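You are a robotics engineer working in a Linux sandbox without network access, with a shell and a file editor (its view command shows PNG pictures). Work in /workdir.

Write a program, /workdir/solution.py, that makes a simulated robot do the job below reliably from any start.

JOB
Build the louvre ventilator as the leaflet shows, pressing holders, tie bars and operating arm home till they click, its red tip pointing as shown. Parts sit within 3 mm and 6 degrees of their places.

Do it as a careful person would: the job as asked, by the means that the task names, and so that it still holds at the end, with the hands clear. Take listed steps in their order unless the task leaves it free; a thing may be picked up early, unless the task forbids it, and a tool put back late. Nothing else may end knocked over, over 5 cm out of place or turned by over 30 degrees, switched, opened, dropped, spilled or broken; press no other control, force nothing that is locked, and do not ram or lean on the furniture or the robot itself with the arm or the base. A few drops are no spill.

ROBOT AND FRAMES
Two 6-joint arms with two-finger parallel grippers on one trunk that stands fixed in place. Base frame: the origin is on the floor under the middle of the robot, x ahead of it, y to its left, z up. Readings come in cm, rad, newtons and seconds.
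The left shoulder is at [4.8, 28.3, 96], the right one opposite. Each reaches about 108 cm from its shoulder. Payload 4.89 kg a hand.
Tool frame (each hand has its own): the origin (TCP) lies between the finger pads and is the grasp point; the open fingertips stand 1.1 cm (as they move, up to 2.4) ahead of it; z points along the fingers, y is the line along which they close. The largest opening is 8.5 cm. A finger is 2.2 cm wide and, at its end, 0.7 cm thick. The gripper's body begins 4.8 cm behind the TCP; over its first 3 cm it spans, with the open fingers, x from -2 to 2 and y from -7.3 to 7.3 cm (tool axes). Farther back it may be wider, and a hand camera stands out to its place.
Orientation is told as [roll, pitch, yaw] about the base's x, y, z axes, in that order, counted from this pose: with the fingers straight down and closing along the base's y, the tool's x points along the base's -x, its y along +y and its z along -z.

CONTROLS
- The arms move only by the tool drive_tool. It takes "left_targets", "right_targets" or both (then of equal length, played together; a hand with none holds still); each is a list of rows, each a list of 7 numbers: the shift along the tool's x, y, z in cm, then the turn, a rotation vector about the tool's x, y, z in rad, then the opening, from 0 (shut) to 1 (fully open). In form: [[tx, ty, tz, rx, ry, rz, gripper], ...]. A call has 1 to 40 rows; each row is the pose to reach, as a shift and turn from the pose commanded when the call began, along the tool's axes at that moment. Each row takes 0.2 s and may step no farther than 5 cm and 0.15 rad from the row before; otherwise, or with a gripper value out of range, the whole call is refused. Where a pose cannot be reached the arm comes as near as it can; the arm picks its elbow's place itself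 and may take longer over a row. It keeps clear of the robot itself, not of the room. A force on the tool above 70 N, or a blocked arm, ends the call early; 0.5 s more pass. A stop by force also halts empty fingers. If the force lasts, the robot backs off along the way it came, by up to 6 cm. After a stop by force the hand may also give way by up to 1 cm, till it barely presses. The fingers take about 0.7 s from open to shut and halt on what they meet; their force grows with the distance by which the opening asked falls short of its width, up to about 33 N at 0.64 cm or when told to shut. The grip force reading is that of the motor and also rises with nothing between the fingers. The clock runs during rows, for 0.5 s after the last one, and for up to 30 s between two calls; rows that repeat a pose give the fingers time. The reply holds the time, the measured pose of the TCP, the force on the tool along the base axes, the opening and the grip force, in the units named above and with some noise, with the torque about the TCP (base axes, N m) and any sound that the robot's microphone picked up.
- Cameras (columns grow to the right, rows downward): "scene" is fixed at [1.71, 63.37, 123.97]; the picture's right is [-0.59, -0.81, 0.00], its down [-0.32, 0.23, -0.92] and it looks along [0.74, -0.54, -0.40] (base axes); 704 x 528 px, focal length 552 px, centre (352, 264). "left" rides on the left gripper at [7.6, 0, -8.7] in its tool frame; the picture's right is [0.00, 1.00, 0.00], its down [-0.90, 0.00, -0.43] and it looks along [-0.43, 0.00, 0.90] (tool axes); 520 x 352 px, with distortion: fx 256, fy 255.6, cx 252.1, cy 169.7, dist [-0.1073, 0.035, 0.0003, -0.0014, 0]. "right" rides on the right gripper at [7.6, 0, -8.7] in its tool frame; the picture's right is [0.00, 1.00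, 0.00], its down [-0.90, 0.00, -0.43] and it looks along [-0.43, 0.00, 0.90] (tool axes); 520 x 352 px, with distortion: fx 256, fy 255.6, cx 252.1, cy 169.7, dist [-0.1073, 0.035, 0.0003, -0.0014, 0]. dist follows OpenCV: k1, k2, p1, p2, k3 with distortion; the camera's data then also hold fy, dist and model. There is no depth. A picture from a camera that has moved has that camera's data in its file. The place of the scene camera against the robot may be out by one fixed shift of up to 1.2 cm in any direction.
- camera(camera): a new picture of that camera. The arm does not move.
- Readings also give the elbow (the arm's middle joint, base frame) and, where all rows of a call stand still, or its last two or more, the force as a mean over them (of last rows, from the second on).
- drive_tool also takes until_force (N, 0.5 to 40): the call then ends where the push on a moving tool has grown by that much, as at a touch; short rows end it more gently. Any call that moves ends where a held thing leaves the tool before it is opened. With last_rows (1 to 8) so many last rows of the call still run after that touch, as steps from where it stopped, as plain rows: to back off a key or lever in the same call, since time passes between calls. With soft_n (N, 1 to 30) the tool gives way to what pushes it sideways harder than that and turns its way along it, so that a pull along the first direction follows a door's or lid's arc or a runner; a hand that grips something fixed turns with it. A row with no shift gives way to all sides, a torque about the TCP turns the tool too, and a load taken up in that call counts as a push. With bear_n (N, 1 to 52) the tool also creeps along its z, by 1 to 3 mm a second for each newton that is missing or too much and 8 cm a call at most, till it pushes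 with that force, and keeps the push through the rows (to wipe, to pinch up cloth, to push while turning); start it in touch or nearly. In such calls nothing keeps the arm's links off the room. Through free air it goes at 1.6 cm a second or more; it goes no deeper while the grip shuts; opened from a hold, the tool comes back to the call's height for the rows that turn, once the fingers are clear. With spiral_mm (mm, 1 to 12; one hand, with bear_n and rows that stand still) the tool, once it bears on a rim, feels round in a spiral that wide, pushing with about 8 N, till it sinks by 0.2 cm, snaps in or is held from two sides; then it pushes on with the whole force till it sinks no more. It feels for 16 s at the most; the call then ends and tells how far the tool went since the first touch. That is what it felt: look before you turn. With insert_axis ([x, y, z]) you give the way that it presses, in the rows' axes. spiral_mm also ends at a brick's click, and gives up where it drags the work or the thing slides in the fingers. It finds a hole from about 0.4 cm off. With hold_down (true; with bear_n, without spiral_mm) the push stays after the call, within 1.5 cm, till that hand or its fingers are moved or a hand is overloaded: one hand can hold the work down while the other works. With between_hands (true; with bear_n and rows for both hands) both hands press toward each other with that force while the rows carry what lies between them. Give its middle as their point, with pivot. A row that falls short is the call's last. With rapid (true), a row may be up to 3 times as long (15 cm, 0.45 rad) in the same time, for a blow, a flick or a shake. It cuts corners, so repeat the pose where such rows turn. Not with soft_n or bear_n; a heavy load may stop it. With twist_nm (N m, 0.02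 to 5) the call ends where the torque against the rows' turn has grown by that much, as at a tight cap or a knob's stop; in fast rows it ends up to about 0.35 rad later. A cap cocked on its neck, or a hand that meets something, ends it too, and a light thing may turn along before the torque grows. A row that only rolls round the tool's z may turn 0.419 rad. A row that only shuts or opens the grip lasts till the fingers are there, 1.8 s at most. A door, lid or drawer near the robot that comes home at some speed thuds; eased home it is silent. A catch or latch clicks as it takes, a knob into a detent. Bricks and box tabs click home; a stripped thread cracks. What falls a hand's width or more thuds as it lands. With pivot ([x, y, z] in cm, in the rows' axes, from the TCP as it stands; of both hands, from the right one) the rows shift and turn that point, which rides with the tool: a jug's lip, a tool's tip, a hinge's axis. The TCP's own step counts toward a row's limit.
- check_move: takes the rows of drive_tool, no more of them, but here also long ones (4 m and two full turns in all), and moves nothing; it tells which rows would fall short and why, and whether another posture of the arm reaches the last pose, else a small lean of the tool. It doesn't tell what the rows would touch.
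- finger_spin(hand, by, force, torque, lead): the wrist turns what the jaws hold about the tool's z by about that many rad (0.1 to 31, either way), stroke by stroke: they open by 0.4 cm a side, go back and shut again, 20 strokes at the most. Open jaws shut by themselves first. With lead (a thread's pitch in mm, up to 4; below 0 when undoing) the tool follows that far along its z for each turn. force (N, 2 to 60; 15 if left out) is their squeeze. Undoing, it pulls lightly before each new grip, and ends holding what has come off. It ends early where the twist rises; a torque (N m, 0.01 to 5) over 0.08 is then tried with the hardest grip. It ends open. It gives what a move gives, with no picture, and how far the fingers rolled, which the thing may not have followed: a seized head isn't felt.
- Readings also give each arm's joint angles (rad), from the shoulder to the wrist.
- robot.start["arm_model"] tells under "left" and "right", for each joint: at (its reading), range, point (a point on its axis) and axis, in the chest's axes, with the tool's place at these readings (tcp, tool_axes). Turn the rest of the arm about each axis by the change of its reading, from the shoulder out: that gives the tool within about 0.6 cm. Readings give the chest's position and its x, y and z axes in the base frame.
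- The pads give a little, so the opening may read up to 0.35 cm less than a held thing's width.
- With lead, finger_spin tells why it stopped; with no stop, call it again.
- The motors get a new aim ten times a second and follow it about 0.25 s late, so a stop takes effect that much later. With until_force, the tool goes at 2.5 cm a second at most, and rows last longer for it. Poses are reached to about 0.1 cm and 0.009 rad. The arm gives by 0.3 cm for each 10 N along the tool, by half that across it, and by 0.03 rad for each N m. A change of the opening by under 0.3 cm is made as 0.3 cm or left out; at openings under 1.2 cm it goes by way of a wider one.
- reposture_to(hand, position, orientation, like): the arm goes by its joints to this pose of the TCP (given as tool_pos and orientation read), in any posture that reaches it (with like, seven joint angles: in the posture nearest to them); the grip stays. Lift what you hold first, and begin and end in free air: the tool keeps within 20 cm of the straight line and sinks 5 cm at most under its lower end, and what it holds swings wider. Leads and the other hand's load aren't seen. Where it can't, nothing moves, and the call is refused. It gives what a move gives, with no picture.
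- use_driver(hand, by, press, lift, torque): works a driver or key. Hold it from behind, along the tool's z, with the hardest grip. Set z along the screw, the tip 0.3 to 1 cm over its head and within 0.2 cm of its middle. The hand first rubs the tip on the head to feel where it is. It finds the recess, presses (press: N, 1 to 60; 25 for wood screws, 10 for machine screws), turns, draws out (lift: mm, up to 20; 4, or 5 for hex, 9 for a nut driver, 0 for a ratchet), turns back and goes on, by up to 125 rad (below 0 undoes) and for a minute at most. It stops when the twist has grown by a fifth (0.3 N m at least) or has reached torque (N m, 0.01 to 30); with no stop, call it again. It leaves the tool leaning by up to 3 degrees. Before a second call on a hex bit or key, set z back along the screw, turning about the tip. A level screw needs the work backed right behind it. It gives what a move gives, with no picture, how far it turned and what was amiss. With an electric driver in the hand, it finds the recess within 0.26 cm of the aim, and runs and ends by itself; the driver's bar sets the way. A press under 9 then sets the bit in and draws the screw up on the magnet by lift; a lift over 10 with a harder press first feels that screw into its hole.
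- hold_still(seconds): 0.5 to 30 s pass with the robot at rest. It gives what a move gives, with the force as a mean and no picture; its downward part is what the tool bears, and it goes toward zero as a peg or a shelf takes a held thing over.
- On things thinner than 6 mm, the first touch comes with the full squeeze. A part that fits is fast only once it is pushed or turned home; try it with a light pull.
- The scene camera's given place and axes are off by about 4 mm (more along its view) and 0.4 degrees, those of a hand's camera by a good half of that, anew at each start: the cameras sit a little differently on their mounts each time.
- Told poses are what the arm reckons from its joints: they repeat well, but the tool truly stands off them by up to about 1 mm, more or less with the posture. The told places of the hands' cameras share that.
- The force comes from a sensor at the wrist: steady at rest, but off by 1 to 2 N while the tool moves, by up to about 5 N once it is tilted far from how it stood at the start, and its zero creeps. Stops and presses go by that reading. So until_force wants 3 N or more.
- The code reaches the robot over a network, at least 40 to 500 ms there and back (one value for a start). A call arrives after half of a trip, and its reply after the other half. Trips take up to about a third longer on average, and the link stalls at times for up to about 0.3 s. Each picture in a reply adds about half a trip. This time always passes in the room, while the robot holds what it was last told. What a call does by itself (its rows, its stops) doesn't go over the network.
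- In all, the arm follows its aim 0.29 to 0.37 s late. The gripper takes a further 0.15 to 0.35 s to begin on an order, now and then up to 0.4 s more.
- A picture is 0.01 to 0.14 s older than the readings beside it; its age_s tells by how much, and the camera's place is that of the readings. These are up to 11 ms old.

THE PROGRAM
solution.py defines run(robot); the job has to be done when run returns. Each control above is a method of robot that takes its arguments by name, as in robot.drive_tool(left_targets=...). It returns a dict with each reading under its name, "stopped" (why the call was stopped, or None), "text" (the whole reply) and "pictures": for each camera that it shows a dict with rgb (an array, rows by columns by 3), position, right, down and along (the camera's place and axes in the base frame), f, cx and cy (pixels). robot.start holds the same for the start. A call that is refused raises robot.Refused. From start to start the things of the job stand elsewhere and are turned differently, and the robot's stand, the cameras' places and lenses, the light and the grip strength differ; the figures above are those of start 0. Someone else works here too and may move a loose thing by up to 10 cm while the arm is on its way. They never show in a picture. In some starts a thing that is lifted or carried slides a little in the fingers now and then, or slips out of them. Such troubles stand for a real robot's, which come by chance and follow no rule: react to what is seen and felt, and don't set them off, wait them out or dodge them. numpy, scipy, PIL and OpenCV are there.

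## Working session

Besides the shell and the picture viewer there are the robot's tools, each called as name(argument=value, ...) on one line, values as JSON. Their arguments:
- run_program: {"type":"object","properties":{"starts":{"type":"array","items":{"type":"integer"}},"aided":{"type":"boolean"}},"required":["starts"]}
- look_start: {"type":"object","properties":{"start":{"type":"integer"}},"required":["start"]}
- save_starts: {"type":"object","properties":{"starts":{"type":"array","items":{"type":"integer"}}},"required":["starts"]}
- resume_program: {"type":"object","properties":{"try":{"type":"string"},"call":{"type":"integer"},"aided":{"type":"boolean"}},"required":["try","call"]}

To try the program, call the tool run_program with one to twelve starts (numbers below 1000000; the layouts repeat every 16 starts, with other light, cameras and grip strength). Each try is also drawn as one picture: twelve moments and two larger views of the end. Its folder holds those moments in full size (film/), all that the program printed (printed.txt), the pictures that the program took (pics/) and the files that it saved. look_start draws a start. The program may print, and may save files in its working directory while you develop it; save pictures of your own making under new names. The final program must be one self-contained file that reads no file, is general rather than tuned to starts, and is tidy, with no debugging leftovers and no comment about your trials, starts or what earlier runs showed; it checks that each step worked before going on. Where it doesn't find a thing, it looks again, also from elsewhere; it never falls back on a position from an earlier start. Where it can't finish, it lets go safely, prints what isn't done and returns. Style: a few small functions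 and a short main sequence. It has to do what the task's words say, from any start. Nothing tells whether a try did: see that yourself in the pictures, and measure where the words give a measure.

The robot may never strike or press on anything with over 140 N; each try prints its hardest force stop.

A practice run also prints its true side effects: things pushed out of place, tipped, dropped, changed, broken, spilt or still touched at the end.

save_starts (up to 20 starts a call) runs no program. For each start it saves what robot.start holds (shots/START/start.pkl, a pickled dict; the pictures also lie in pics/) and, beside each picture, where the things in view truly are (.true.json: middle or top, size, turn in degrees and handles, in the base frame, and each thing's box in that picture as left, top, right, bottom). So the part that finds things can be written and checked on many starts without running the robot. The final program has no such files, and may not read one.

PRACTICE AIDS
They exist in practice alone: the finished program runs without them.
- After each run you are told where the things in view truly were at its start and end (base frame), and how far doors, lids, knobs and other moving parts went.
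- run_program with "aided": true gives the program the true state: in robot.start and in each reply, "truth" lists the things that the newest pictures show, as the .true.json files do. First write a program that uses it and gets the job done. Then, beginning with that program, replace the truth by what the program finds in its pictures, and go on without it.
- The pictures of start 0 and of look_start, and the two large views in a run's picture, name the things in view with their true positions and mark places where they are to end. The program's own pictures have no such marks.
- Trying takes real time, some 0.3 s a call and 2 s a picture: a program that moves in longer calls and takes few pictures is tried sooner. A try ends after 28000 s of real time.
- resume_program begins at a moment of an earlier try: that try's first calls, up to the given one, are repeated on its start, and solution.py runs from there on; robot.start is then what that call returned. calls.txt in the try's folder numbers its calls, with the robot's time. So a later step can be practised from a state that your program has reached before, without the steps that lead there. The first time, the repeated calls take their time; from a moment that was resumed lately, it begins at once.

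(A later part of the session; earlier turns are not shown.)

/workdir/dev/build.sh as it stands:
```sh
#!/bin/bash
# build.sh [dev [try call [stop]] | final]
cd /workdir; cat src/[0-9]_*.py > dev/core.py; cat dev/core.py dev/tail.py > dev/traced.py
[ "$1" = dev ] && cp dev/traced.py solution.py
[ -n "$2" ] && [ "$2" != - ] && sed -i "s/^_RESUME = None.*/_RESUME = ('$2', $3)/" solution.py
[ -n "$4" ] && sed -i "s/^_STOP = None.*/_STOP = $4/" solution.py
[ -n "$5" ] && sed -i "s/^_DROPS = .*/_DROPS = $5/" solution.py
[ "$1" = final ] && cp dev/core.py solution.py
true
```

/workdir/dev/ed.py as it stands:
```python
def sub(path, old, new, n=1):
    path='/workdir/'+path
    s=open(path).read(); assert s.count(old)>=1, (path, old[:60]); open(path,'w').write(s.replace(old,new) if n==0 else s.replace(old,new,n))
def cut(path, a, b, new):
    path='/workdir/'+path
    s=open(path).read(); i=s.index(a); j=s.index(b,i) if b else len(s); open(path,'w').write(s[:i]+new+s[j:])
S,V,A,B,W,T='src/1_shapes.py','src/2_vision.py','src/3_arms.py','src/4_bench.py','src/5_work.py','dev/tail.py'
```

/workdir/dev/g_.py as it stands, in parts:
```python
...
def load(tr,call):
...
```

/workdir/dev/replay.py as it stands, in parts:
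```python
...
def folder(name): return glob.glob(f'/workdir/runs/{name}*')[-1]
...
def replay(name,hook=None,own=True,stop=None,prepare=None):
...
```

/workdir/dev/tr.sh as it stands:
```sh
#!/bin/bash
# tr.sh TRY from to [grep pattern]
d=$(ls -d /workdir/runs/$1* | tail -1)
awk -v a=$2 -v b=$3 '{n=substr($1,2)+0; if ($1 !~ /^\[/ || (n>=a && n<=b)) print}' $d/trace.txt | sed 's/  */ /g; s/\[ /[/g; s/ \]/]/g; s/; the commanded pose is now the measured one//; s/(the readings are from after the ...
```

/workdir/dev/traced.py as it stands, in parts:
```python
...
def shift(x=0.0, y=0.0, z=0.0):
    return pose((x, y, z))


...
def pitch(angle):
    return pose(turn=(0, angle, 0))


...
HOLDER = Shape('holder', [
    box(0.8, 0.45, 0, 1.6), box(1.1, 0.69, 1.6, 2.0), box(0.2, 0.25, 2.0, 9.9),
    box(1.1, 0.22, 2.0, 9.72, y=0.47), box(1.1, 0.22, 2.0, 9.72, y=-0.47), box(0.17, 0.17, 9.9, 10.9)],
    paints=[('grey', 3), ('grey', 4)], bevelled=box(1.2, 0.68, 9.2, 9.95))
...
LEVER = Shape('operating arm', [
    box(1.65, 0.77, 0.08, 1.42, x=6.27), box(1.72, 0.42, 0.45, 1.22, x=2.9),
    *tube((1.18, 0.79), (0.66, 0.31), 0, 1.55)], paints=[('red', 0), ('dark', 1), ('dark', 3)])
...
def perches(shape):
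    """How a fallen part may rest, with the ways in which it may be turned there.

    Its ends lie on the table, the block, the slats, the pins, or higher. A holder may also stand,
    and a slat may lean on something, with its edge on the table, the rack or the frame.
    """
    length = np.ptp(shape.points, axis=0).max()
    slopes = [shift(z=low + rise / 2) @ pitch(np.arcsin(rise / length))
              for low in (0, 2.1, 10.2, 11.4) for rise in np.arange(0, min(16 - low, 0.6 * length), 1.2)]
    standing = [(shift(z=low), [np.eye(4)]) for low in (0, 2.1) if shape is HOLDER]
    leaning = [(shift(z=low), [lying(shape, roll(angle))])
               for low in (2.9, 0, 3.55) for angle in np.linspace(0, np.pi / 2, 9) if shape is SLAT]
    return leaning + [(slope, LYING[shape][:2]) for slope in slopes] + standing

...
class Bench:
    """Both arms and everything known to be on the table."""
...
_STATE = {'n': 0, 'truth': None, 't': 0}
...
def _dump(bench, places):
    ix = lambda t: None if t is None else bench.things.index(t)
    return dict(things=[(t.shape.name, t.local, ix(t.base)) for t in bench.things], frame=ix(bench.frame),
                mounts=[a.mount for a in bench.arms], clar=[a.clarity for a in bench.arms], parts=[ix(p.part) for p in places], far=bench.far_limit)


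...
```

run_program(starts=[55,72,73,74,75,76,77,78,79,80,81,82], aided=true)

```text
start 55: the program ran to its end; ended at 1693 s after 828 calls; force stops 0; side effects: none; picture: runs/041_start55/film.png
truly, at the start (base frame, cm): frosted slat middle [80.2, 41.6, 78.6], turned -86.0 degrees; frosted slat middle [80.5, 37.6, 78.6], turned -86.0 degrees; frosted slat middle [80.8, 33.6, 78.6], turned -86.0 degrees; frosted slat middle [81.0, 29.6, 78.6], turned -86.0 degrees; frosted slat middle [81.3, 25.6, 78.6], turned -86.0 degrees; blade holder middle [76.4, -26.4, 80.0], turned -86.0 degrees; blade holder middle [76.7, -31.0, 80.0], turned -86.0 degrees; blade holder middle [81.4, -26.1, 80.0], turned -86.0 degrees; blade holder middle [81.7, -30.6, 80.0], turned -86.0 degrees; blade holder middle [86.3, -25.7, 80.0], turned -86.0 degrees; blade holder middle [86.7, -30.3, 80.0], turned -86.0 degrees; blade holder middle [91.3, -25.3, 80.0], turned -86.0 degrees; blade holder middle [91.7, -29.9, 80.0], turned -86.0 degrees; blade holder middle [96.3, -24.9, 80.0], turned -86.0 degrees; blade holder middle [96.7, -29.5, 80.0], turned -86.0 degrees; tie bar middle [87.2, -36.9, 74.5], turned 0.0 degrees
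truly, at the end (base frame, cm): frosted slat middle [77.7, 13.2, 80.4], turned -91.0 degrees; frosted slat middle [77.7, 6.6, 80.4], turned -90.0 degrees; frosted slat middle [77.6, -0.1, 80.4], turned -91.0 degrees; frosted slat middle [77.6, -6.8, 80.4], turned -90.0 degrees; frosted slat middle [77.5, -13.5, 80.4], turned -91.0 degrees; blade holder middle [89.0, 13.1, 80.1], turned -90.0 degrees; blade holder middle [88.8, -7.0, 80.1], turned -90.0 degrees; blade holder middle [88.9, -0.3, 80.1], turned -91.0 degrees; blade holder middle [66.5, 13.4, 80.1], turned -91.0 degrees; blade holder middle [88.8, -13.7, 80.1], turned -90.0 degrees; blade holder middle [66.4, 0.0, 80.1], turned -91.0 degrees; blade holder middle [66.4, 6.7, 80.1], turned -91.0 degrees; blade holder middle [66.2, -13.4, 80.1], turned -91.0 degrees; blade holder middle [66.3, -6.7, 80.1], turned -91.0 degrees; tie bar middle [88.9, -0.3, 84.9], turned 90.0 degrees; tie bar middle [66.3, 0.0, 84.9], turned 89.0 degrees
Trouble: the slat has slipped out of the fingers.
Trouble: the operating arm is not where it was.
Trouble: the operating arm was dropped on purpose.
Trouble: the operating arm goes in without a click; it may be upside down.
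calls 828 t 1693 real 1676 cpu 80

start 72: the program ran to its end; ended at 1395 s after 717 calls; force stops 0; side effects: none; picture: runs/041_start72/film.png
truly, at the start (base frame, cm): frosted slat middle [80.0, 47.0, 78.6], turned -69.0 degrees; frosted slat middle [81.4, 43.2, 78.6], turned -69.0 degrees; frosted slat middle [82.9, 39.5, 78.6], turned -69.0 degrees; frosted slat middle [84.3, 35.8, 78.6], turned -69.0 degrees; frosted slat middle [85.8, 32.0, 78.6], turned -69.0 degrees; blade holder middle [70.5, -21.4, 80.0], turned -84.0 degrees; blade holder middle [71.0, -26.0, 80.0], turned -84.0 degrees; blade holder middle [75.5, -20.9, 80.0], turned -84.0 degrees; blade holder middle [76.0, -25.5, 80.0], turned -84.0 degrees; blade holder middle [80.5, -20.4, 80.0], turned -84.0 degrees; blade holder middle [80.9, -24.9, 80.0], turned -84.0 degrees; blade holder middle [85.4, -19.8, 80.0], turned -84.0 degrees; blade holder middle [85.9, -24.4, 80.0], turned -84.0 degrees; blade holder middle [90.4, -19.3, 80.0], turned -84.0 degrees; blade holder middle [90.9, -23.9, 80.0], turned -84.0 degrees; tie bar middle [77.5, -32.0, 74.5], turned 0.0 degrees
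truly, at the end (base frame, cm): frosted slat middle [77.1, 18.4, 80.4], turned -90.0 degrees; frosted slat middle [77.1, 11.7, 80.4], turned -90.0 degrees; frosted slat middle [77.0, 5.0, 80.4], turned -90.0 degrees; frosted slat middle [77.0, -1.7, 80.4], turned -90.0 degrees; frosted slat middle [77.0, -8.5, 80.4], turned -90.0 degrees; blade holder middle [88.3, 18.4, 80.1], turned -90.0 degrees; blade holder middle [88.3, 5.0, 80.1], turned -90.0 degrees; blade holder middle [88.3, 11.7, 80.1], turned -90.0 degrees; blade holder middle [88.3, -1.7, 80.1], turned -90.0 degrees; blade holder middle [65.7, 18.4, 80.1], turned -90.0 degrees; blade holder middle [88.2, -8.4, 80.1], turned -90.0 degrees; blade holder middle [65.7, 5.0, 80.1], turned -90.0 degrees; blade holder middle [65.8, 11.7, 80.1], turned -90.0 degrees; blade holder middle [65.7, -8.4, 80.1], turned -90.0 degrees; blade holder middle [65.8, -1.7, 80.1], turned -90.0 degrees; tie bar middle [65.7, 5.0, 84.9], turned 90.0 degrees
Trouble: the operating arm was dropped on purpose.
Trouble: cannot find the operating arm.
cent call last):
  File "solution.py", line 1747, in run
    _run(rec)
    ~~~~^^^^^
  File "solution.py", line 1539, in run
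    persist(bench, fill, place)
    ~~~~~~~^^^^^^^^^^^^^^^^^^^^
  File "solution.py", line 1524, in persist
    clear_up(bench)
    ~~~~~~~~^^^^^^^
  File "solution.py", line 1457, in clear_up
    bench.find_again(thing)
    ~~~~~~~~~~~~~~~~^^^^^^^
  File "solution.py", line 904, in find_again
    self.look_for(thing, pictures, (x - half, x + half, y - half, y + half), is_part)
    ~~~~~~~~~~~~~^^^^^^^^^^^^^^^^^^^^^^^^^^^^^^^^^^^^^^^^^^^^^^^^^^^^^^^^^^^^^^^^^^^^
  File "solution.py", line 1731, in _look_for
    raise RuntimeError('lost twice')
RuntimeError: lost twice

calls 717 t 1395 real 1622 cpu 258

start 73: the program ran to its end; ended at 1529 s after 725 calls; force stops 0; side effects: none; picture: runs/041_start73/film.png
truly, at the start (base frame, cm): frosted slat middle [69.6, 43.1, 78.6], turned -84.0 degrees; frosted slat middle [70.0, 39.1, 78.6], turned -84.0 degrees; frosted slat middle [70.5, 35.1, 78.6], turned -84.0 degrees; frosted slat middle [70.9, 31.2, 78.6], turned -84.0 degrees; frosted slat middle [71.3, 27.2, 78.6], turned -84.0 degrees; blade holder middle [69.2, -25.8, 80.0], turned -88.0 degrees; blade holder middle [69.4, -30.4, 80.0], turned -88.0 degrees; blade holder middle [74.2, -25.7, 80.0], turned -88.0 degrees; blade holder middle [74.4, -30.3, 80.0], turned -88.0 degrees; blade holder middle [79.2, -25.5, 80.0], turned -88.0 degrees; blade holder middle [79.4, -30.1, 80.0], turned -88.0 degrees; blade holder middle [84.2, -25.4, 80.0], turned -88.0 degrees; blade holder middle [84.4, -30.0, 80.0], turned -88.0 degrees; blade holder middle [89.2, -25.2, 80.0], turned -88.0 degrees; blade holder middle [89.4, -29.8, 80.0], turned -88.0 degrees; tie bar middle [75.3, -46.0, 74.5], turned -45.0 degrees
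truly, at the end (base frame, cm): frosted slat middle [77.0, 13.5, 80.4], turned -90.0 degrees; frosted slat middle [77.1, 6.8, 80.4], turned -90.0 degrees; frosted slat middle [77.0, 0.0, 80.4], turned -90.0 degrees; frosted slat middle [76.9, -6.7, 80.4], turned -90.0 degrees; frosted slat middle [77.0, -13.4, 80.4], turned -90.0 degrees; blade holder middle [88.3, 13.4, 80.1], turned -90.0 degrees; blade holder middle [88.3, 6.7, 80.1], turned -90.0 degrees; blade holder middle [88.3, -6.7, 80.1], turned -90.0 degrees; blade holder middle [88.2, 0.0, 80.1], turned -90.0 degrees; blade holder middle [65.8, 13.5, 80.1], turned -90.0 degrees; blade holder middle [88.3, -13.4, 80.1], turned -90.0 degrees; blade holder middle [65.7, 0.1, 80.1], turned -90.0 degrees; blade holder middle [65.8, 6.8, 80.1], turned -91.0 degrees; blade holder middle [65.7, -13.3, 80.1], turned -90.0 degrees; blade holder middle [65.6, -6.6, 80.1], turned -91.0 degrees; tie bar middle [88.3, 0.0, 84.9], turned 90.0 degrees
Trouble: the tie bar has slipped out of the fingers.
Trouble: the operating arm was dropped on purpose.
Trouble: no way to bring the operating arm to its place.
Trouble: no way to bring the operating arm to its place.
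Trouble: no way to bring the operating arm to its place.
Trouble: no way to bring the operating arm to its place.
Trouble: no way to bring the operating arm to its place.
Trouble: no way to bring the operating arm to its place.
Trouble: no way to bring the operating arm to its place.
Trouble: no way to bring the operating arm to its place.
Trouble: no way to bring the operating arm to its place.
Stopped: it does not work. Not done: operating arm
calls 725 t 1529 real 1625 cpu 164

start 74: the program ran to its end; ended at 1530 s after 778 calls; force stops 0; side effects: none; picture: runs/041_start74/film.png
truly, at the start (base frame, cm): frosted slat middle [82.6, 54.5, 78.6], turned -113.0 degrees; frosted slat middle [81.0, 50.8, 78.6], turned -113.0 degrees; frosted slat middle [79.5, 47.1, 78.6], turned -113.0 degrees; frosted slat middle [77.9, 43.4, 78.6], turned -113.0 degrees; frosted slat middle [76.3, 39.8, 78.6], turned -113.0 degrees; blade holder middle [82.3, -17.8, 80.0], turned -84.0 degrees; blade holder middle [82.8, -22.4, 80.0], turned -84.0 degrees; blade holder middle [87.3, -17.3, 80.0], turned -84.0 degrees; blade holder middle [87.8, -21.9, 80.0], turned -84.0 degrees; blade holder middle [92.3, -16.8, 80.0], turned -84.0 degrees; blade holder middle [92.8, -21.4, 80.0], turned -84.0 degrees; blade holder middle [97.3, -16.2, 80.0], turned -84.0 degrees; blade holder middle [97.7, -20.8, 80.0], turned -84.0 degrees; blade holder middle [102.2, -15.7, 80.0], turned -84.0 degrees; blade holder middle [102.7, -20.3, 80.0], turned -84.0 degrees; tie bar middle [86.5, -32.0, 74.5], turned 11.0 degrees
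truly, at the end (base frame, cm): frosted slat middle [77.9, -3.2, 80.4], turned 91.0 degrees; frosted slat middle [77.7, 3.4, 80.4], turned 90.0 degrees; frosted slat middle [77.7, 10.1, 80.4], turned -89.0 degrees; frosted slat middle [77.6, 16.7, 80.4], turned 91.0 degrees; frosted slat middle [77.6, 23.4, 80.4], turned 90.0 degrees; blade holder middle [88.9, 23.6, 80.1], turned -89.0 degrees; blade holder middle [88.9, 16.9, 80.1], turned -89.0 degrees; blade holder middle [89.1, 3.5, 80.1], turned -90.0 degrees; blade holder middle [89.0, 10.2, 80.1], turned -89.0 degrees; blade holder middle [66.3, 23.4, 80.1], turned -89.0 degrees; blade holder middle [89.1, -3.2, 80.1], turned -90.0 degrees; blade holder middle [66.4, 10.0, 80.1], turned -89.0 degrees; blade holder middle [66.4, 16.7, 80.1], turned -89.0 degrees; blade holder middle [66.5, -3.4, 80.1], turned -89.0 degrees; blade holder middle [66.4, 3.3, 80.1], turned -89.0 degrees; tie bar middle [89.0, 10.2, 84.9], turned 91.0 degrees
Trouble: the tie bar is not where it was.
Trouble: the operating arm was dropped on purpose.
calls 778 t 1530 real 1450 cpu 70

start 75: the program ran to its end; ended at 2037 s after 884 calls; force stops 0; side effects: none; picture: runs/041_start75/film.png
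truly, at the start (base frame, cm): frosted slat middle [78.6, 40.3, 78.6], turned -76.0 degrees; frosted slat middle [79.5, 36.4, 78.6], turned -76.0 degrees; frosted slat middle [80.4, 32.5, 78.6], turned -76.0 degrees; frosted slat middle [81.4, 28.6, 78.6], turned -76.0 degrees; frosted slat middle [82.3, 24.7, 78.6], turned -76.0 degrees; blade holder middle [75.9, -29.6, 80.0], turned -93.0 degrees; blade holder middle [75.7, -34.2, 80.0], turned -93.0 degrees; blade holder middle [80.9, -29.8, 80.0], turned -93.0 degrees; blade holder middle [80.7, -34.4, 80.0], turned -93.0 degrees; blade holder middle [85.9, -30.1, 80.0], turned -93.0 degrees; blade holder middle [85.7, -34.7, 80.0], turned -93.0 degrees; blade holder middle [90.9, -30.3, 80.0], turned -93.0 degrees; blade holder middle [90.7, -34.9, 80.0], turned -93.0 degrees; blade holder middle [95.9, -30.6, 80.0], turned -93.0 degrees; blade holder middle [95.7, -35.1, 80.0], turned -93.0 degrees; tie bar middle [94.9, -42.2, 74.5], turned 4.0 degrees
truly, at the end (base frame, cm): frosted slat middle [76.9, 8.6, 80.4], turned -90.0 degrees; frosted slat middle [76.9, 1.9, 80.4], turned -90.0 degrees; frosted slat middle [76.8, -4.8, 80.4], turned -91.0 degrees; frosted slat middle [76.8, -11.5, 80.4], turned -91.0 degrees; frosted slat middle [76.8, -18.2, 80.4], turned -90.0 degrees; blade holder middle [88.2, 1.9, 80.1], turned -91.0 degrees; blade holder middle [88.3, 8.6, 80.1], turned -91.0 degrees; blade holder middle [88.1, -11.5, 80.1], turned -91.0 degrees; blade holder middle [88.1, -4.8, 80.1], turned -90.0 degrees; blade holder middle [65.7, 8.7, 80.1], turned -90.0 degrees; blade holder middle [88.0, -18.2, 80.1], turned -91.0 degrees; blade holder middle [65.6, -4.7, 80.1], turned -90.0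 degrees; blade holder middle [65.6, 2.0, 80.1], turned -91.0 degrees; blade holder middle [65.5, -18.1, 80.1], turned -90.0 degrees; blade holder middle [65.6, -11.4, 80.1], turned -90.0 degrees; tie bar middle [65.6, -4.7, 84.9], turned 90.0 degrees
Trouble: the operating arm was dropped on purpose.
Trouble: the operating arm goes in without a click; it may be upside down.
Trouble: the operating arm has slipped out of the fingers.
Trouble: the operating arm goes in without a click; it may be upside down.
calls 884 t 2037 real 1942 cpu 85

start 76: the program ran to its end; ended at 1597 s after 799 calls; force stops 0; side effects: none; picture: runs/041_start76/film.png
truly, at the start (base frame, cm): frosted slat middle [81.7, 46.1, 78.6], turned -78.0 degrees; frosted slat middle [82.5, 42.2, 78.6], turned -78.0 degrees; frosted slat middle [83.4, 38.3, 78.6], turned -78.0 degrees; frosted slat middle [84.2, 34.4, 78.6], turned -78.0 degrees; frosted slat middle [85.1, 30.5, 78.6], turned -78.0 degrees; blade holder middle [70.5, -17.8, 80.0], turned -90.0 degrees; blade holder middle [70.4, -22.4, 80.0], turned -90.0 degrees; blade holder middle [75.5, -17.9, 80.0], turned -90.0 degrees; blade holder middle [75.4, -22.5, 80.0], turned -90.0 degrees; blade holder middle [80.5, -17.9, 80.0], turned -90.0 degrees; blade holder middle [80.4, -22.5, 80.0], turned -90.0 degrees; blade holder middle [85.5, -17.9, 80.0], turned -90.0 degrees; blade holder middle [85.4, -22.5, 80.0], turned -90.0 degrees; blade holder middle [90.5, -17.9, 80.0], turned -90.0 degrees; blade holder middle [90.4, -22.5, 80.0], turned -90.0 degrees; tie bar middle [91.6, -30.4, 74.5], turned -169.0 degrees
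truly, at the end (base frame, cm): frosted slat middle [77.0, 18.4, 80.4], turned -90.0 degrees; frosted slat middle [77.0, 11.7, 80.4], turned -90.0 degrees; frosted slat middle [76.9, 5.0, 80.4], turned -90.0 degrees; frosted slat middle [77.0, -1.7, 80.4], turned -90.0 degrees; frosted slat middle [76.9, -8.4, 80.4], turned -90.0 degrees; blade holder middle [88.3, 18.4, 80.1], turned -90.0 degrees; blade holder middle [88.3, 11.7, 80.1], turned -90.0 degrees; blade holder middle [88.2, -1.7, 80.1], turned -90.0 degrees; blade holder middle [88.2, 5.0, 80.1], turned -90.0 degrees; blade holder middle [65.7, 18.4, 80.1], turned -90.0 degrees; blade holder middle [88.2, -8.4, 80.1], turned -90.0 degrees; blade holder middle [65.7, 5.0, 80.1], turned -90.0 degrees; blade holder middle [65.7, 11.7, 80.1], turned -90.0 degrees; blade holder middle [65.7, -8.4, 80.1], turned -89.0 degrees; blade holder middle [65.7, -1.7, 80.1], turned -90.0 degrees; tie bar middle [65.7, 5.0, 84.9], turned -90.0 degrees
Trouble: the operating arm was dropped on purpose.
Trouble: the operating arm goes in without a click; it may be upside down.
calls 799 t 1596 real 1548 cpu 67

start 77: the program ran to its end; ended at 1725 s after 801 calls; force stops 0; side effects: none; picture: runs/041_start77/film.png
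truly, at the start (base frame, cm): frosted slat middle [83.3, 48.6, 78.6], turned -123.0 degrees; frosted slat middle [81.2, 45.3, 78.6], turned -123.0 degrees; frosted slat middle [79.0, 41.9, 78.6], turned -123.0 degrees; frosted slat middle [76.8, 38.5, 78.6], turned -123.0 degrees; frosted slat middle [74.7, 35.1, 78.6], turned -123.0 degrees; blade holder middle [72.3, -19.8, 80.0], turned -86.0 degrees; blade holder middle [72.6, -24.4, 80.0], turned -86.0 degrees; blade holder middle [77.2, -19.4, 80.0], turned -86.0 degrees; blade holder middle [77.6, -24.0, 80.0], turned -86.0 degrees; blade holder middle [82.2, -19.1, 80.0], turned -86.0 degrees; blade holder middle [82.6, -23.7, 80.0], turned -86.0 degrees; blade holder middle [87.2, -18.7, 80.0], turned -86.0 degrees; blade holder middle [87.6, -23.3, 80.0], turned -86.0 degrees; blade holder middle [92.2, -18.4, 80.0], turned -86.0 degrees; blade holder middle [92.5, -22.9, 80.0], turned -86.0 degrees; tie bar middle [74.3, -32.2, 74.5], turned -6.0 degrees
truly, at the end (base frame, cm): frosted slat middle [76.9, -8.3, 80.4], turned 90.0 degrees; frosted slat middle [76.9, -1.7, 80.4], turned 90.0 degrees; frosted slat middle [77.0, 5.0, 80.4], turned 90.0 degrees; frosted slat middle [76.9, 11.7, 80.4], turned 90.0 degrees; frosted slat middle [77.0, 18.4, 80.4], turned 90.0 degrees; blade holder middle [88.2, 18.4, 80.1], turned -90.0 degrees; blade holder middle [88.2, 5.0, 80.1], turned -90.0 degrees; blade holder middle [88.2, 11.7, 80.1], turned -90.0 degrees; blade holder middle [88.2, -1.7, 80.1], turned -90.0 degrees; blade holder middle [65.7, 18.4, 80.1], turned -90.0 degrees; blade holder middle [88.2, -8.4, 80.1], turned -90.0 degrees; blade holder middle [65.7, 5.0, 80.1], turned -90.0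 degrees; blade holder middle [65.7, 11.7, 80.1], turned -90.0 degrees; blade holder middle [65.6, -8.4, 80.1], turned -90.0 degrees; blade holder middle [65.6, -1.7, 80.1], turned -90.0 degrees; tie bar middle [88.2, 5.0, 84.9], turned 90.0 degrees
Trouble: the operating arm is not where it was.
Trouble: the operating arm was dropped on purpose.
Trouble: the operating arm goes in without a click; it may be upside down.
calls 801 t 1724 real 1650 cpu 76

start 78: the program ran to its end; ended at 1541 s after 736 calls; force stops 0; side effects: none; picture: runs/041_start78/film.png
truly, at the start (base frame, cm): frosted slat middle [71.8, 44.7, 78.6], turned -95.0 degrees; frosted slat middle [71.4, 40.7, 78.6], turned -95.0 degrees; frosted slat middle [71.1, 36.7, 78.6], turned -95.0 degrees; frosted slat middle [70.8, 32.7, 78.6], turned -95.0 degrees; frosted slat middle [70.5, 28.7, 78.6], turned -95.0 degrees; blade holder middle [70.3, -20.8, 80.0], turned -84.0 degrees; blade holder middle [70.8, -25.4, 80.0], turned -84.0 degrees; blade holder middle [75.2, -20.2, 80.0], turned -84.0 degrees; blade holder middle [75.7, -24.8, 80.0], turned -84.0 degrees; blade holder middle [80.2, -19.7, 80.0], turned -84.0 degrees; blade holder middle [80.7, -24.3, 80.0], turned -84.0 degrees; blade holder middle [85.2, -19.2, 80.0], turned -84.0 degrees; blade holder middle [85.7, -23.7, 80.0], turned -84.0 degrees; blade holder middle [90.1, -18.6, 80.0], turned -84.0 degrees; blade holder middle [90.6, -23.2, 80.0], turned -84.0 degrees; tie bar middle [86.9, -31.3, 74.5], turned 2.0 degrees
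truly, at the end (base frame, cm): frosted slat middle [76.9, -8.4, 80.4], turned -90.0 degrees; frosted slat middle [76.9, 5.1, 80.4], turned -90.0 degrees; frosted slat middle [77.0, 18.5, 80.4], turned -90.0 degrees; frosted slat middle [76.9, 11.7, 80.4], turned -90.0 degrees; frosted slat middle [76.9, -1.7, 80.4], turned -90.0 degrees; blade holder middle [88.3, 18.4, 80.1], turned -90.0 degrees; blade holder middle [88.2, 5.0, 80.1], turned -90.0 degrees; blade holder middle [88.3, 11.7, 80.1], turned -91.0 degrees; blade holder middle [88.2, -1.7, 80.1], turned -90.0 degrees; blade holder middle [65.7, 18.5, 80.1], turned -90.0 degrees; blade holder middle [88.1, -8.4, 80.1], turned -90.0 degrees; blade holder middle [65.7, 5.1, 80.1], turned -90.0 degrees; blade holder middle [65.7, 11.8, 80.1], turned -91.0 degrees; blade holder middle [65.5, -8.3, 80.1], turned -90.0 degrees; blade holder middle [65.6, -1.6, 80.1], turned -90.0 degrees; tie bar middle [65.6, 5.1, 84.9], turned 90.0 degrees
Trouble: the operating arm was dropped on purpose.
Trouble: the operating arm is not where it was.
Trouble: the operating arm is not where it was.
Trouble: the operating arm is not where it was.
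Trouble: the operating arm is not where it was.
Trouble: the operating arm is not where it was.
Trouble: the operating arm is not where it was.
Trouble: the operating arm is not where it was.
Trouble: the operating arm is not where it was.
Trouble: the operating arm is not where it was.
Stopped: it does not work. Not done: operating arm
calls 736 t 1541 real 1526 cpu 149

start 79: the program ran to its end; ended at 1616 s after 793 calls; force stops 0; side effects: none; picture: runs/041_start79/film.png
truly, at the start (base frame, cm): frosted slat middle [82.2, 54.1, 78.6], turned -60.0 degrees; frosted slat middle [84.3, 50.7, 78.6], turned -60.0 degrees; frosted slat middle [86.3, 47.2, 78.6], turned -60.0 degrees; frosted slat middle [88.3, 43.8, 78.6], turned -60.0 degrees; frosted slat middle [90.4, 40.4, 78.6], turned -60.0 degrees; blade holder middle [80.5, -17.0, 80.0], turned -88.0 degrees; blade holder middle [80.6, -21.6, 80.0], turned -88.0 degrees; blade holder middle [85.5, -16.8, 80.0], turned -88.0 degrees; blade holder middle [85.6, -21.4, 80.0], turned -88.0 degrees; blade holder middle [90.4, -16.7, 80.0], turned -88.0 degrees; blade holder middle [90.6, -21.3, 80.0], turned -88.0 degrees; blade holder middle [95.4, -16.5, 80.0], turned -88.0 degrees; blade holder middle [95.6, -21.1, 80.0], turned -88.0 degrees; blade holder middle [100.4, -16.4, 80.0], turned -88.0 degrees; blade holder middle [100.6, -21.0, 80.0], turned -88.0 degrees; tie bar middle [84.4, -29.8, 74.5], turned -4.0 degrees
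truly, at the end (base frame, cm): frosted slat middle [82.9, 23.4, 80.4], turned -90.0 degrees; frosted slat middle [82.8, 16.7, 80.4], turned -90.0 degrees; frosted slat middle [82.8, 10.1, 80.4], turned -90.0 degrees; frosted slat middle [82.8, 3.3, 80.4], turned -90.0 degrees; frosted slat middle [82.9, -3.3, 80.4], turned -90.0 degrees; blade holder middle [94.2, 23.4, 80.1], turned -90.0 degrees; blade holder middle [94.2, 16.7, 80.1], turned -90.0 degrees; blade holder middle [94.1, 10.0, 80.1], turned -91.0 degrees; blade holder middle [94.1, 3.3, 80.1], turned -90.0 degrees; blade holder middle [71.6, 23.5, 80.1], turned -90.0 degrees; blade holder middle [94.1, -3.3, 80.1], turned -90.0 degrees; blade holder middle [71.6, 10.1, 80.1], turned -90.0 degrees; blade holder middle [71.6, 16.8, 80.1], turned -90.0 degrees; blade holder middle [71.6, -3.3, 80.1], turned -90.0 degrees; blade holder middle [71.6, 3.4, 80.1], turned -90.0 degrees; tie bar middle [94.2, 10.0, 84.9], turned -90.0 degrees
Trouble: the slat has slipped out of the fingers.
Trouble: the operating arm was dropped on purpose.
Trouble: the operating arm is not where it was.
calls 793 t 1616 real 1564 cpu 72

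start 80: the program ran to its end; ended at 1797 s after 792 calls; force stops 0; side effects: none; picture: runs/041_start80/film.png
truly, at the start (base frame, cm): frosted slat middle [73.7, 53.0, 78.6], turned -98.0 degrees; frosted slat middle [73.1, 49.1, 78.6], turned -98.0 degrees; frosted slat middle [72.5, 45.1, 78.6], turned -98.0 degrees; frosted slat middle [71.9, 41.2, 78.6], turned -98.0 degrees; frosted slat middle [71.3, 37.2, 78.6], turned -98.0 degrees; blade holder middle [65.7, -13.3, 80.0], turned -103.0 degrees; blade holder middle [64.6, -17.8, 80.0], turned -103.0 degrees; blade holder middle [70.5, -14.5, 80.0], turned -103.0 degrees; blade holder middle [69.5, -18.9, 80.0], turned -103.0 degrees; blade holder middle [75.4, -15.6, 80.0], turned -103.0 degrees; blade holder middle [74.3, -20.1, 80.0], turned -103.0 degrees; blade holder middle [80.3, -16.7, 80.0], turned -103.0 degrees; blade holder middle [79.2, -21.2, 80.0], turned -103.0 degrees; blade holder middle [85.1, -17.9, 80.0], turned -103.0 degrees; blade holder middle [84.1, -22.4, 80.0], turned -103.0 degrees; tie bar middle [77.5, -27.0, 74.5], turned 0.0 degrees
truly, at the end (base frame, cm): frosted slat middle [76.9, -3.4, 80.4], turned 90.0 degrees; frosted slat middle [76.9, 3.3, 80.4], turned 90.0 degrees; frosted slat middle [76.9, 10.0, 80.4], turned -90.0 degrees; frosted slat middle [77.0, 16.7, 80.4], turned -90.0 degrees; frosted slat middle [77.0, 23.3, 80.4], turned -90.0 degrees; blade holder middle [88.3, 23.4, 80.1], turned -90.0 degrees; blade holder middle [88.2, 16.7, 80.1], turned -90.0 degrees; blade holder middle [88.2, 10.0, 80.1], turned -90.0 degrees; blade holder middle [88.2, 3.3, 80.1], turned -90.0 degrees; blade holder middle [65.7,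 23.4, 80.1], turned -90.0 degrees; blade holder middle [88.2, -3.4, 80.1], turned -90.0 degrees; blade holder middle [65.7, 10.0, 80.1], turned -90.0 degrees; blade holder middle [65.7, 16.7, 80.1], turned -90.0 degrees; blade holder middle [65.7, -3.4, 80.1], turned -90.0 degrees; blade holder middle [65.7, 3.3, 80.1], turned -90.0 degrees; tie bar middle [65.7, 10.0, 84.9], turned 90.0 degrees
Trouble: the tie bar has slipped out of the fingers.
Trouble: the operating arm was dropped on purpose.
Trouble: cannot find the operating arm.
cent call last):
  File "solution.py", line 1747, in run
    _run(rec)
    ~~~~^^^^^
  File "solution.py", line 1539, in run
    persist(bench, fill, place)
    ~~~~~~~^^^^^^^^^^^^^^^^^^^^
  File "solution.py", line 1524, in persist
    clear_up(bench)
    ~~~~~~~~^^^^^^^
  File "solution.py", line 1457, in clear_up
    bench.find_again(thing)
    ~~~~~~~~~~~~~~~~^^^^^^^
  File "solution.py", line 904, in find_again
    self.look_for(thing, pictures, (x - half, x + half, y - half, y + half), is_part)
    ~~~~~~~~~~~~~^^^^^^^^^^^^^^^^^^^^^^^^^^^^^^^^^^^^^^^^^^^^^^^^^^^^^^^^^^^^^^^^^^^^
  File "solution.py", line 1731, in _look_for
    raise RuntimeError('lost twice')
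RuntimeError: lost twice

calls 792 t 1796 real 1882 cpu 291

start 81: the program ran to its end; ended at 1437 s after 729 calls; force stops 0; side effects: none; picture: runs/041_start81/film.png
truly, at the start (base frame, cm): frosted slat middle [75.6, 48.1, 78.6], turned -80.0 degrees; frosted slat middle [76.3, 44.2, 78.6], turned -80.0 degrees; frosted slat middle [77.1, 40.2, 78.6], turned -80.0 degrees; frosted slat middle [77.8, 36.3, 78.6], turned -80.0 degrees; frosted slat middle [78.5, 32.4, 78.6], turned -80.0 degrees; blade holder middle [70.9, -19.2, 80.0], turned -93.0 degrees; blade holder middle [70.7, -23.8, 80.0], turned -93.0 degrees; blade holder middle [75.9, -19.4, 80.0], turned -93.0 degrees; blade holder middle [75.7, -24.0, 80.0], turned -93.0 degrees; blade holder middle [80.9, -19.7, 80.0], turned -93.0 degrees; blade holder middle [80.7, -24.3, 80.0], turned -93.0 degrees; blade holder middle [85.9, -19.9, 80.0], turned -93.0 degrees; blade holder middle [85.7, -24.5, 80.0], turned -93.0 degrees; blade holder middle [90.9, -20.2, 80.0], turned -93.0 degrees; blade holder middle [90.7, -24.8, 80.0], turned -93.0 degrees; tie bar middle [97.5, -31.3, 74.5], turned 0.0 degrees
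truly, at the end (base frame, cm): frosted slat middle [76.9, 18.5, 80.4], turned -90.0 degrees; frosted slat middle [76.9, 11.8, 80.4], turned -90.0 degrees; frosted slat middle [76.9, 5.1, 80.4], turned -90.0 degrees; frosted slat middle [77.0, -1.6, 80.4], turned -90.0 degrees; frosted slat middle [76.9, -8.3, 80.4], turned -90.0 degrees; blade holder middle [88.3, 18.5, 80.1], turned -90.0 degrees; blade holder middle [88.2, -1.6, 80.1], turned -90.0 degrees; blade holder middle [88.3, 5.1, 80.1], turned -90.0 degrees; blade holder middle [65.7, 18.5, 80.1], turned -90.0 degrees; blade holder middle [88.2, -8.3, 80.1], turned -90.0 degrees; blade holder middle [65.6, 5.1, 80.1], turned -90.0 degrees; blade holder middle [65.6, 11.8, 80.1], turned -90.0 degrees; blade holder middle [65.6, -8.3, 80.1], turned -90.0 degrees; blade holder middle [65.7, -1.6, 80.1], turned -90.0 degrees; tie bar middle [65.7, 5.1, 84.9], turned 90.0 degrees; tie bar middle [88.3, 5.1, 84.9], turned 90.0 degrees
Trouble: the operating arm was dropped on purpose.
calls 729 t 1437 real 1422 cpu 66

start 82: the program ran to its end; ended at 1589 s after 722 calls; force stops 0; side effects: none; picture: runs/041_start82/film.png
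truly, at the start (base frame, cm): frosted slat middle [91.5, 41.6, 78.6], turned -110.0 degrees; frosted slat middle [90.1, 37.8, 78.6], turned -110.0 degrees; frosted slat middle [88.8, 34.1, 78.6], turned -110.0 degrees; frosted slat middle [87.4, 30.3, 78.6], turned -110.0 degrees; frosted slat middle [86.0, 26.5, 78.6], turned -110.0 degrees; blade holder middle [71.3, -26.1, 80.0], turned -92.0 degrees; blade holder middle [71.1, -30.7, 80.0], turned -92.0 degrees; blade holder middle [76.3, -26.3, 80.0], turned -92.0 degrees; blade holder middle [76.1, -30.9, 80.0], turned -92.0 degrees; blade holder middle [81.3, -26.5, 80.0], turned -92.0 degrees; blade holder middle [81.1, -31.1, 80.0], turned -92.0 degrees; blade holder middle [86.2, -26.7, 80.0], turned -92.0 degrees; blade holder middle [86.1, -31.3, 80.0], turned -92.0 degrees; blade holder middle [91.2, -26.9, 80.0], turned -92.0 degrees; blade holder middle [91.1, -31.5, 80.0], turned -92.0 degrees; tie bar middle [77.6, -37.7, 74.5], turned -2.0 degrees
truly, at the end (base frame, cm): frosted slat middle [77.0, -13.4, 80.4], turned -90.0 degrees; frosted slat middle [77.0, -6.7, 80.4], turned -90.0 degrees; frosted slat middle [77.0, 0.0, 80.4], turned 90.0 degrees; frosted slat middle [77.0, 6.7, 80.4], turned -90.0 degrees; frosted slat middle [77.0, 13.4, 80.4], turned -90.0 degrees; blade holder middle [88.3, 13.4, 80.1], turned -90.0 degrees; blade holder middle [88.3, 6.7, 80.1], turned -90.0 degrees; blade holder middle [88.4, -6.7, 80.1], turned -90.0 degrees; blade holder middle [88.3, 0.0, 80.1], turned -90.0 degrees; blade holder middle [65.8, 13.4, 80.1], turned -90.0 degrees; blade holder middle [88.3, -13.4, 80.1], turned -90.0 degrees; blade holder middle [65.8, 0.0, 80.1], turned -90.0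 degrees; blade holder middle [65.7, 6.7, 80.1], turned -90.0 degrees; blade holder middle [65.7, -13.4, 80.1], turned -90.0 degrees; blade holder middle [65.7, -6.7, 80.1], turned -91.0 degrees; tie bar middle [88.3, 0.0, 84.9], turned 90.0 degrees
Trouble: the operating arm was dropped on purpose.
Trouble: cannot find the operating arm.
cent call last):
  File "solution.py", line 1747, in run
    _run(rec)
    ~~~~^^^^^
  File "solution.py", line 1539, in run
    persist(bench, fill, place)
    ~~~~~~~^^^^^^^^^^^^^^^^^^^^
  File "solution.py", line 1524, in persist
    clear_up(bench)
    ~~~~~~~~^^^^^^^
  File "solution.py", line 1457, in clear_up
    bench.find_again(thing)
    ~~~~~~~~~~~~~~~~^^^^^^^
  File "solution.py", line 904, in find_again
    self.look_for(thing, pictures, (x - half, x + half, y - half, y + half), is_part)
    ~~~~~~~~~~~~~^^^^^^^^^^^^^^^^^^^^^^^^^^^^^^^^^^^^^^^^^^^^^^^^^^^^^^^^^^^^^^^^^^^^
  File "solution.py", line 1731, in _look_for
    raise RuntimeError('lost twice')
RuntimeError: lost twice

calls 722 t 1589 real 1738 cpu 253
```

```bash
cd /workdir && for s in 72 73 78 80 82; do echo == $s; n=$(grep 'DROP' runs/041_start$s/trace.txt | head -1 | sed 's/^\[\([0-9]*\)\].*/\1/'); dev/tr.sh 041_start$s $n $((n+14)) 'DROP|locate|TEXT|choose|!! take' 200 | head -6; done; cd dev; cat > drops_.py <<'EOF'
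import sys,re,glob,os,pickle,cv2,numpy as np
ims=[]
for name in sys.argv[2:]:
    f=f'/workdir/runs/{sys.argv[1]}_start{name}'
    n=int(re.match(r'\[(\d+)\]',next(l for l in open(f+'/trace.txt') if 'DROP' in l))[1])
    s,rec=pickle.load(open(f+'/record.pkl','rb'))
    files=[x for x in sorted(glob.glob(f+'/pics/*.png'),key=lambda x:int(os.path.basename(x).split('_')[0])) if not os.path.basename(x).startswith('000')]
    calls=[k+1 for k,r in enumerate(rec) if r[0]=='camera']; files=dict(zip(calls,files[len(files)-len(calls):]))
    for c in [c for c in calls if c>n][:3]:
        im=cv2.imread(files[c])[::-1,::-1]
        im=np.clip(im*(190/np.percentile(im,95)),0,255).astype(np.uint8).copy(); cv2.putText(im,f'{name} {c}',(3,14),0,.5,(0,255,255)); ims.append(im[40:320])
cv2.imwrite('/workdir/view/a.png',np.vstack([np.hstack(ims[i:i+3]) for i in range(0,len(ims),3)]))
EOF
python drops_.py 041 72 73 78 80 82
```

```text
== 72
[640] DROP [73.89 -18.31 87.03 0.15 -0.14 -76.47]
[641] TEXT heard: thud
[647] locate operating arm False [73.89 -18.31 87.03 0.15 -0.14 -76.47] 7.7s
== 73
[715] DROP [72.43 -28.51 87.02 -0.25 0.13 61.99]
[716] TEXT heard: thud
[723] locate operating arm True [72.57 -21.1 74.12 -0.71 -0.03 -162.58] 9.2s
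[723] choose ('right', array([75.93, -27.86, 76.1 , 0. , 0. , 1.53]), 'hold', array([0. , 0. , 3.15, 0. , 0. , 0.]), 0.0) 0.0s
[723] choose ('right', array([76.98, -30.22, 76.1 , 0. , 0. , 46.53]), 'hold', array([0. , 0. , 3.15, 0. , 0. , 0.]), 0.0) 0.0s
[723] choose ('right', array([79.39, -31.14, 76.1 , 0. , 0. , 91.53]), 'hold', array([0. , 0. , 3.15, 0. , 0. , 0.]), 0.0) 0.0s
== 78
[624] DROP [73.88 -22.93 87.02 -0. -0. 100.78]
[625] TEXT heard: thud
[632] locate operating arm True [75.08 -20.44 76.42 5.75 -1.3 56.09] 6.6s
[632] choose ('right', array([75.08, -20.44, 76.42, 5.75, -1.3 , 56.09]), 'hold', array([0. , 0. , 3.15, 0. , 0. , 0.]), 0.0) 0.1s
[637] !! take Moved the operating arm is not where it was
== 80
[714] DROP [69.41 -15.52 87.04 -0.03 0.16 55.]
[722] locate operating arm False [69.41 -15.52 87.04 -0.03 0.16 55.] 8.2s
== 82
[645] DROP [73.6 -22.59 87.08 0.07 -0.05 -81.19]
[646] TEXT heard: thud
[652] locate operating arm False [73.6 -22.59 87.08 0.07 -0.05 -81.19] 8.4s
```

View /workdir/view/a.png

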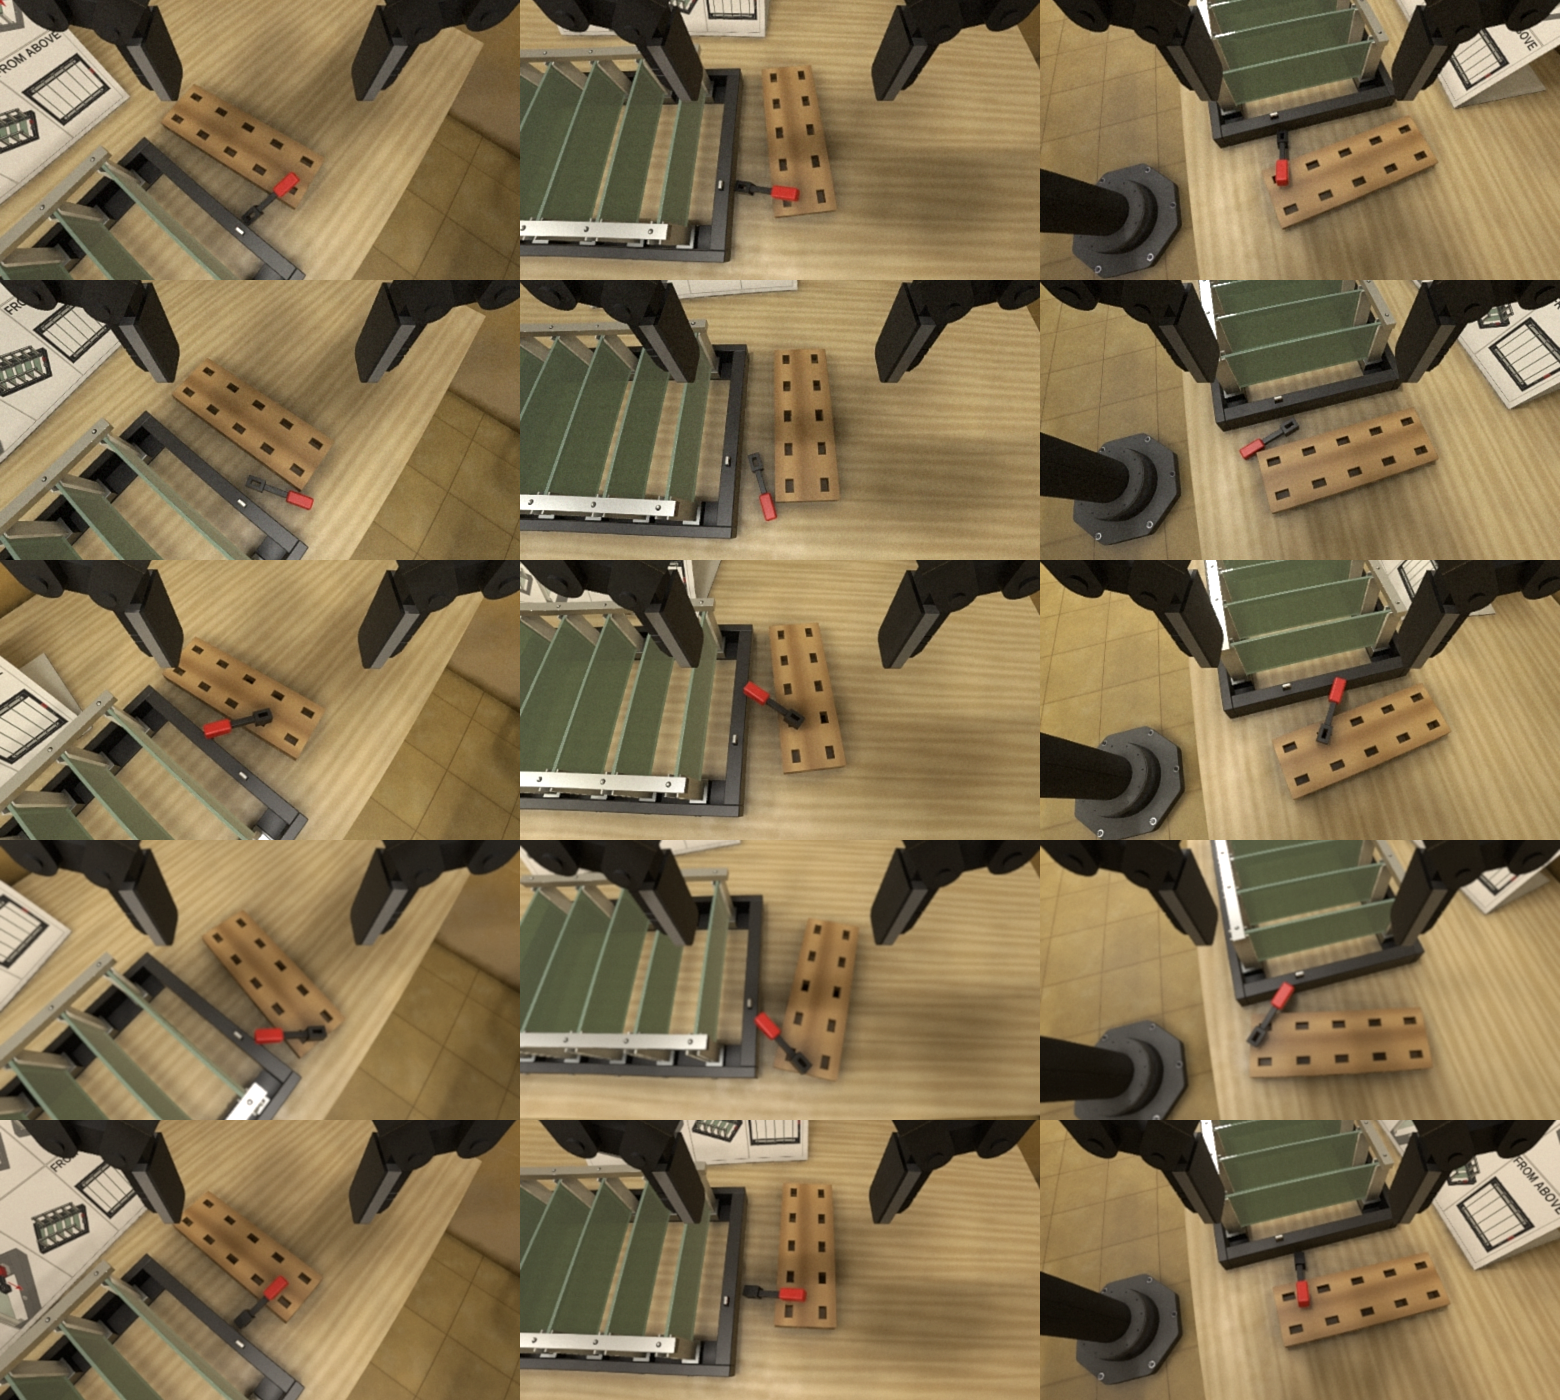

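```bash
cd /workdir/dev && python - <<'EOF'
from ed import *
sub(V, '''    slopes = [shift(z=low + rise / 2) @ pitch(np.arcsin(rise / length))
              for low in (0, 2.1, 10.2, 11.4) for rise in np.arange(0, min(16 - low, 0.6 * length), 1.2)]
''', '''    rises = np.arange(0, 0.6 * length, 1.2)
    rises = [*rises, *-rises[1:]] if shape in (HOLDER, LEVER) else rises
    slopes = [shift(z=low + abs(rise) / 2) @ pitch(np.arcsin(rise / length))
              for low in (0, 2.1, 10.2, 11.4) for rise in rises if low + abs(rise) < 16]
''')
EOF
./build.sh dev - - None "[('operating arm', 0.3, 0, 0)]"; cat > h_.py <<'EOF'
"""h_.py TRY: replays up to the first search after the drop; pickles bench + pictures"""
import sys,re,pickle,numpy as np
import replay as R
name=sys.argv[1]; f=R.folder(name)
n=int(re.match(r'\[(\d+)\]',next(l for l in open(f+'/trace.txt') if 'DROP' in l))[1])
def prepare(m):
    plain=m.Bench.seen_seated
    def seen(bench,part,pictures):
        if m._STATE['n']>n:
            d=m._dump(bench,bench.places)
            pics=[dict(rgb=p.rgb.astype(np.uint8),focal=p.focal,centre=p.centre,lens=p.lens,told=p.told,arm=bench.arms.index(p.arm),grippers=[(g.pose,) for g in p.grippers]) for p in pictures]
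            pickle.dump((d,pics,[a.pose for a in bench.arms]),open(f'/workdir/dev/data/drop_{name}.pkl','wb')); raise R.Done
        return plain(bench,part,pictures)
    m.Bench.seen_seated=seen
R.replay(name,prepare=prepare)
print(name,'ok')
EOF
nproc; for s in 55 72 73 74 75 76 77 78 79 80 81 82; do echo 041_start$s; done | OMP_NUM_THREADS=1 xargs -P 4 -n 1 python h_.py 2>&1 | grep -v '^Trouble\|^calls'; ls data | grep drop_
```

```text
2
041_start72 ok
041_start73 ok
041_start74 ok
041_start55 ok
041_start75 ok
041_start76 ok
041_start78 ok
041_start77 ok
041_start79 ok
041_start81 ok
041_start82 ok
041_start80 ok
drop_041_start55.pkl
drop_041_start72.pkl
drop_041_start73.pkl
drop_041_start74.pkl
drop_041_start75.pkl
drop_041_start76.pkl
drop_041_start77.pkl
drop_041_start78.pkl
drop_041_start79.pkl
drop_041_start80.pkl
drop_041_start81.pkl
drop_041_start82.pkl
```

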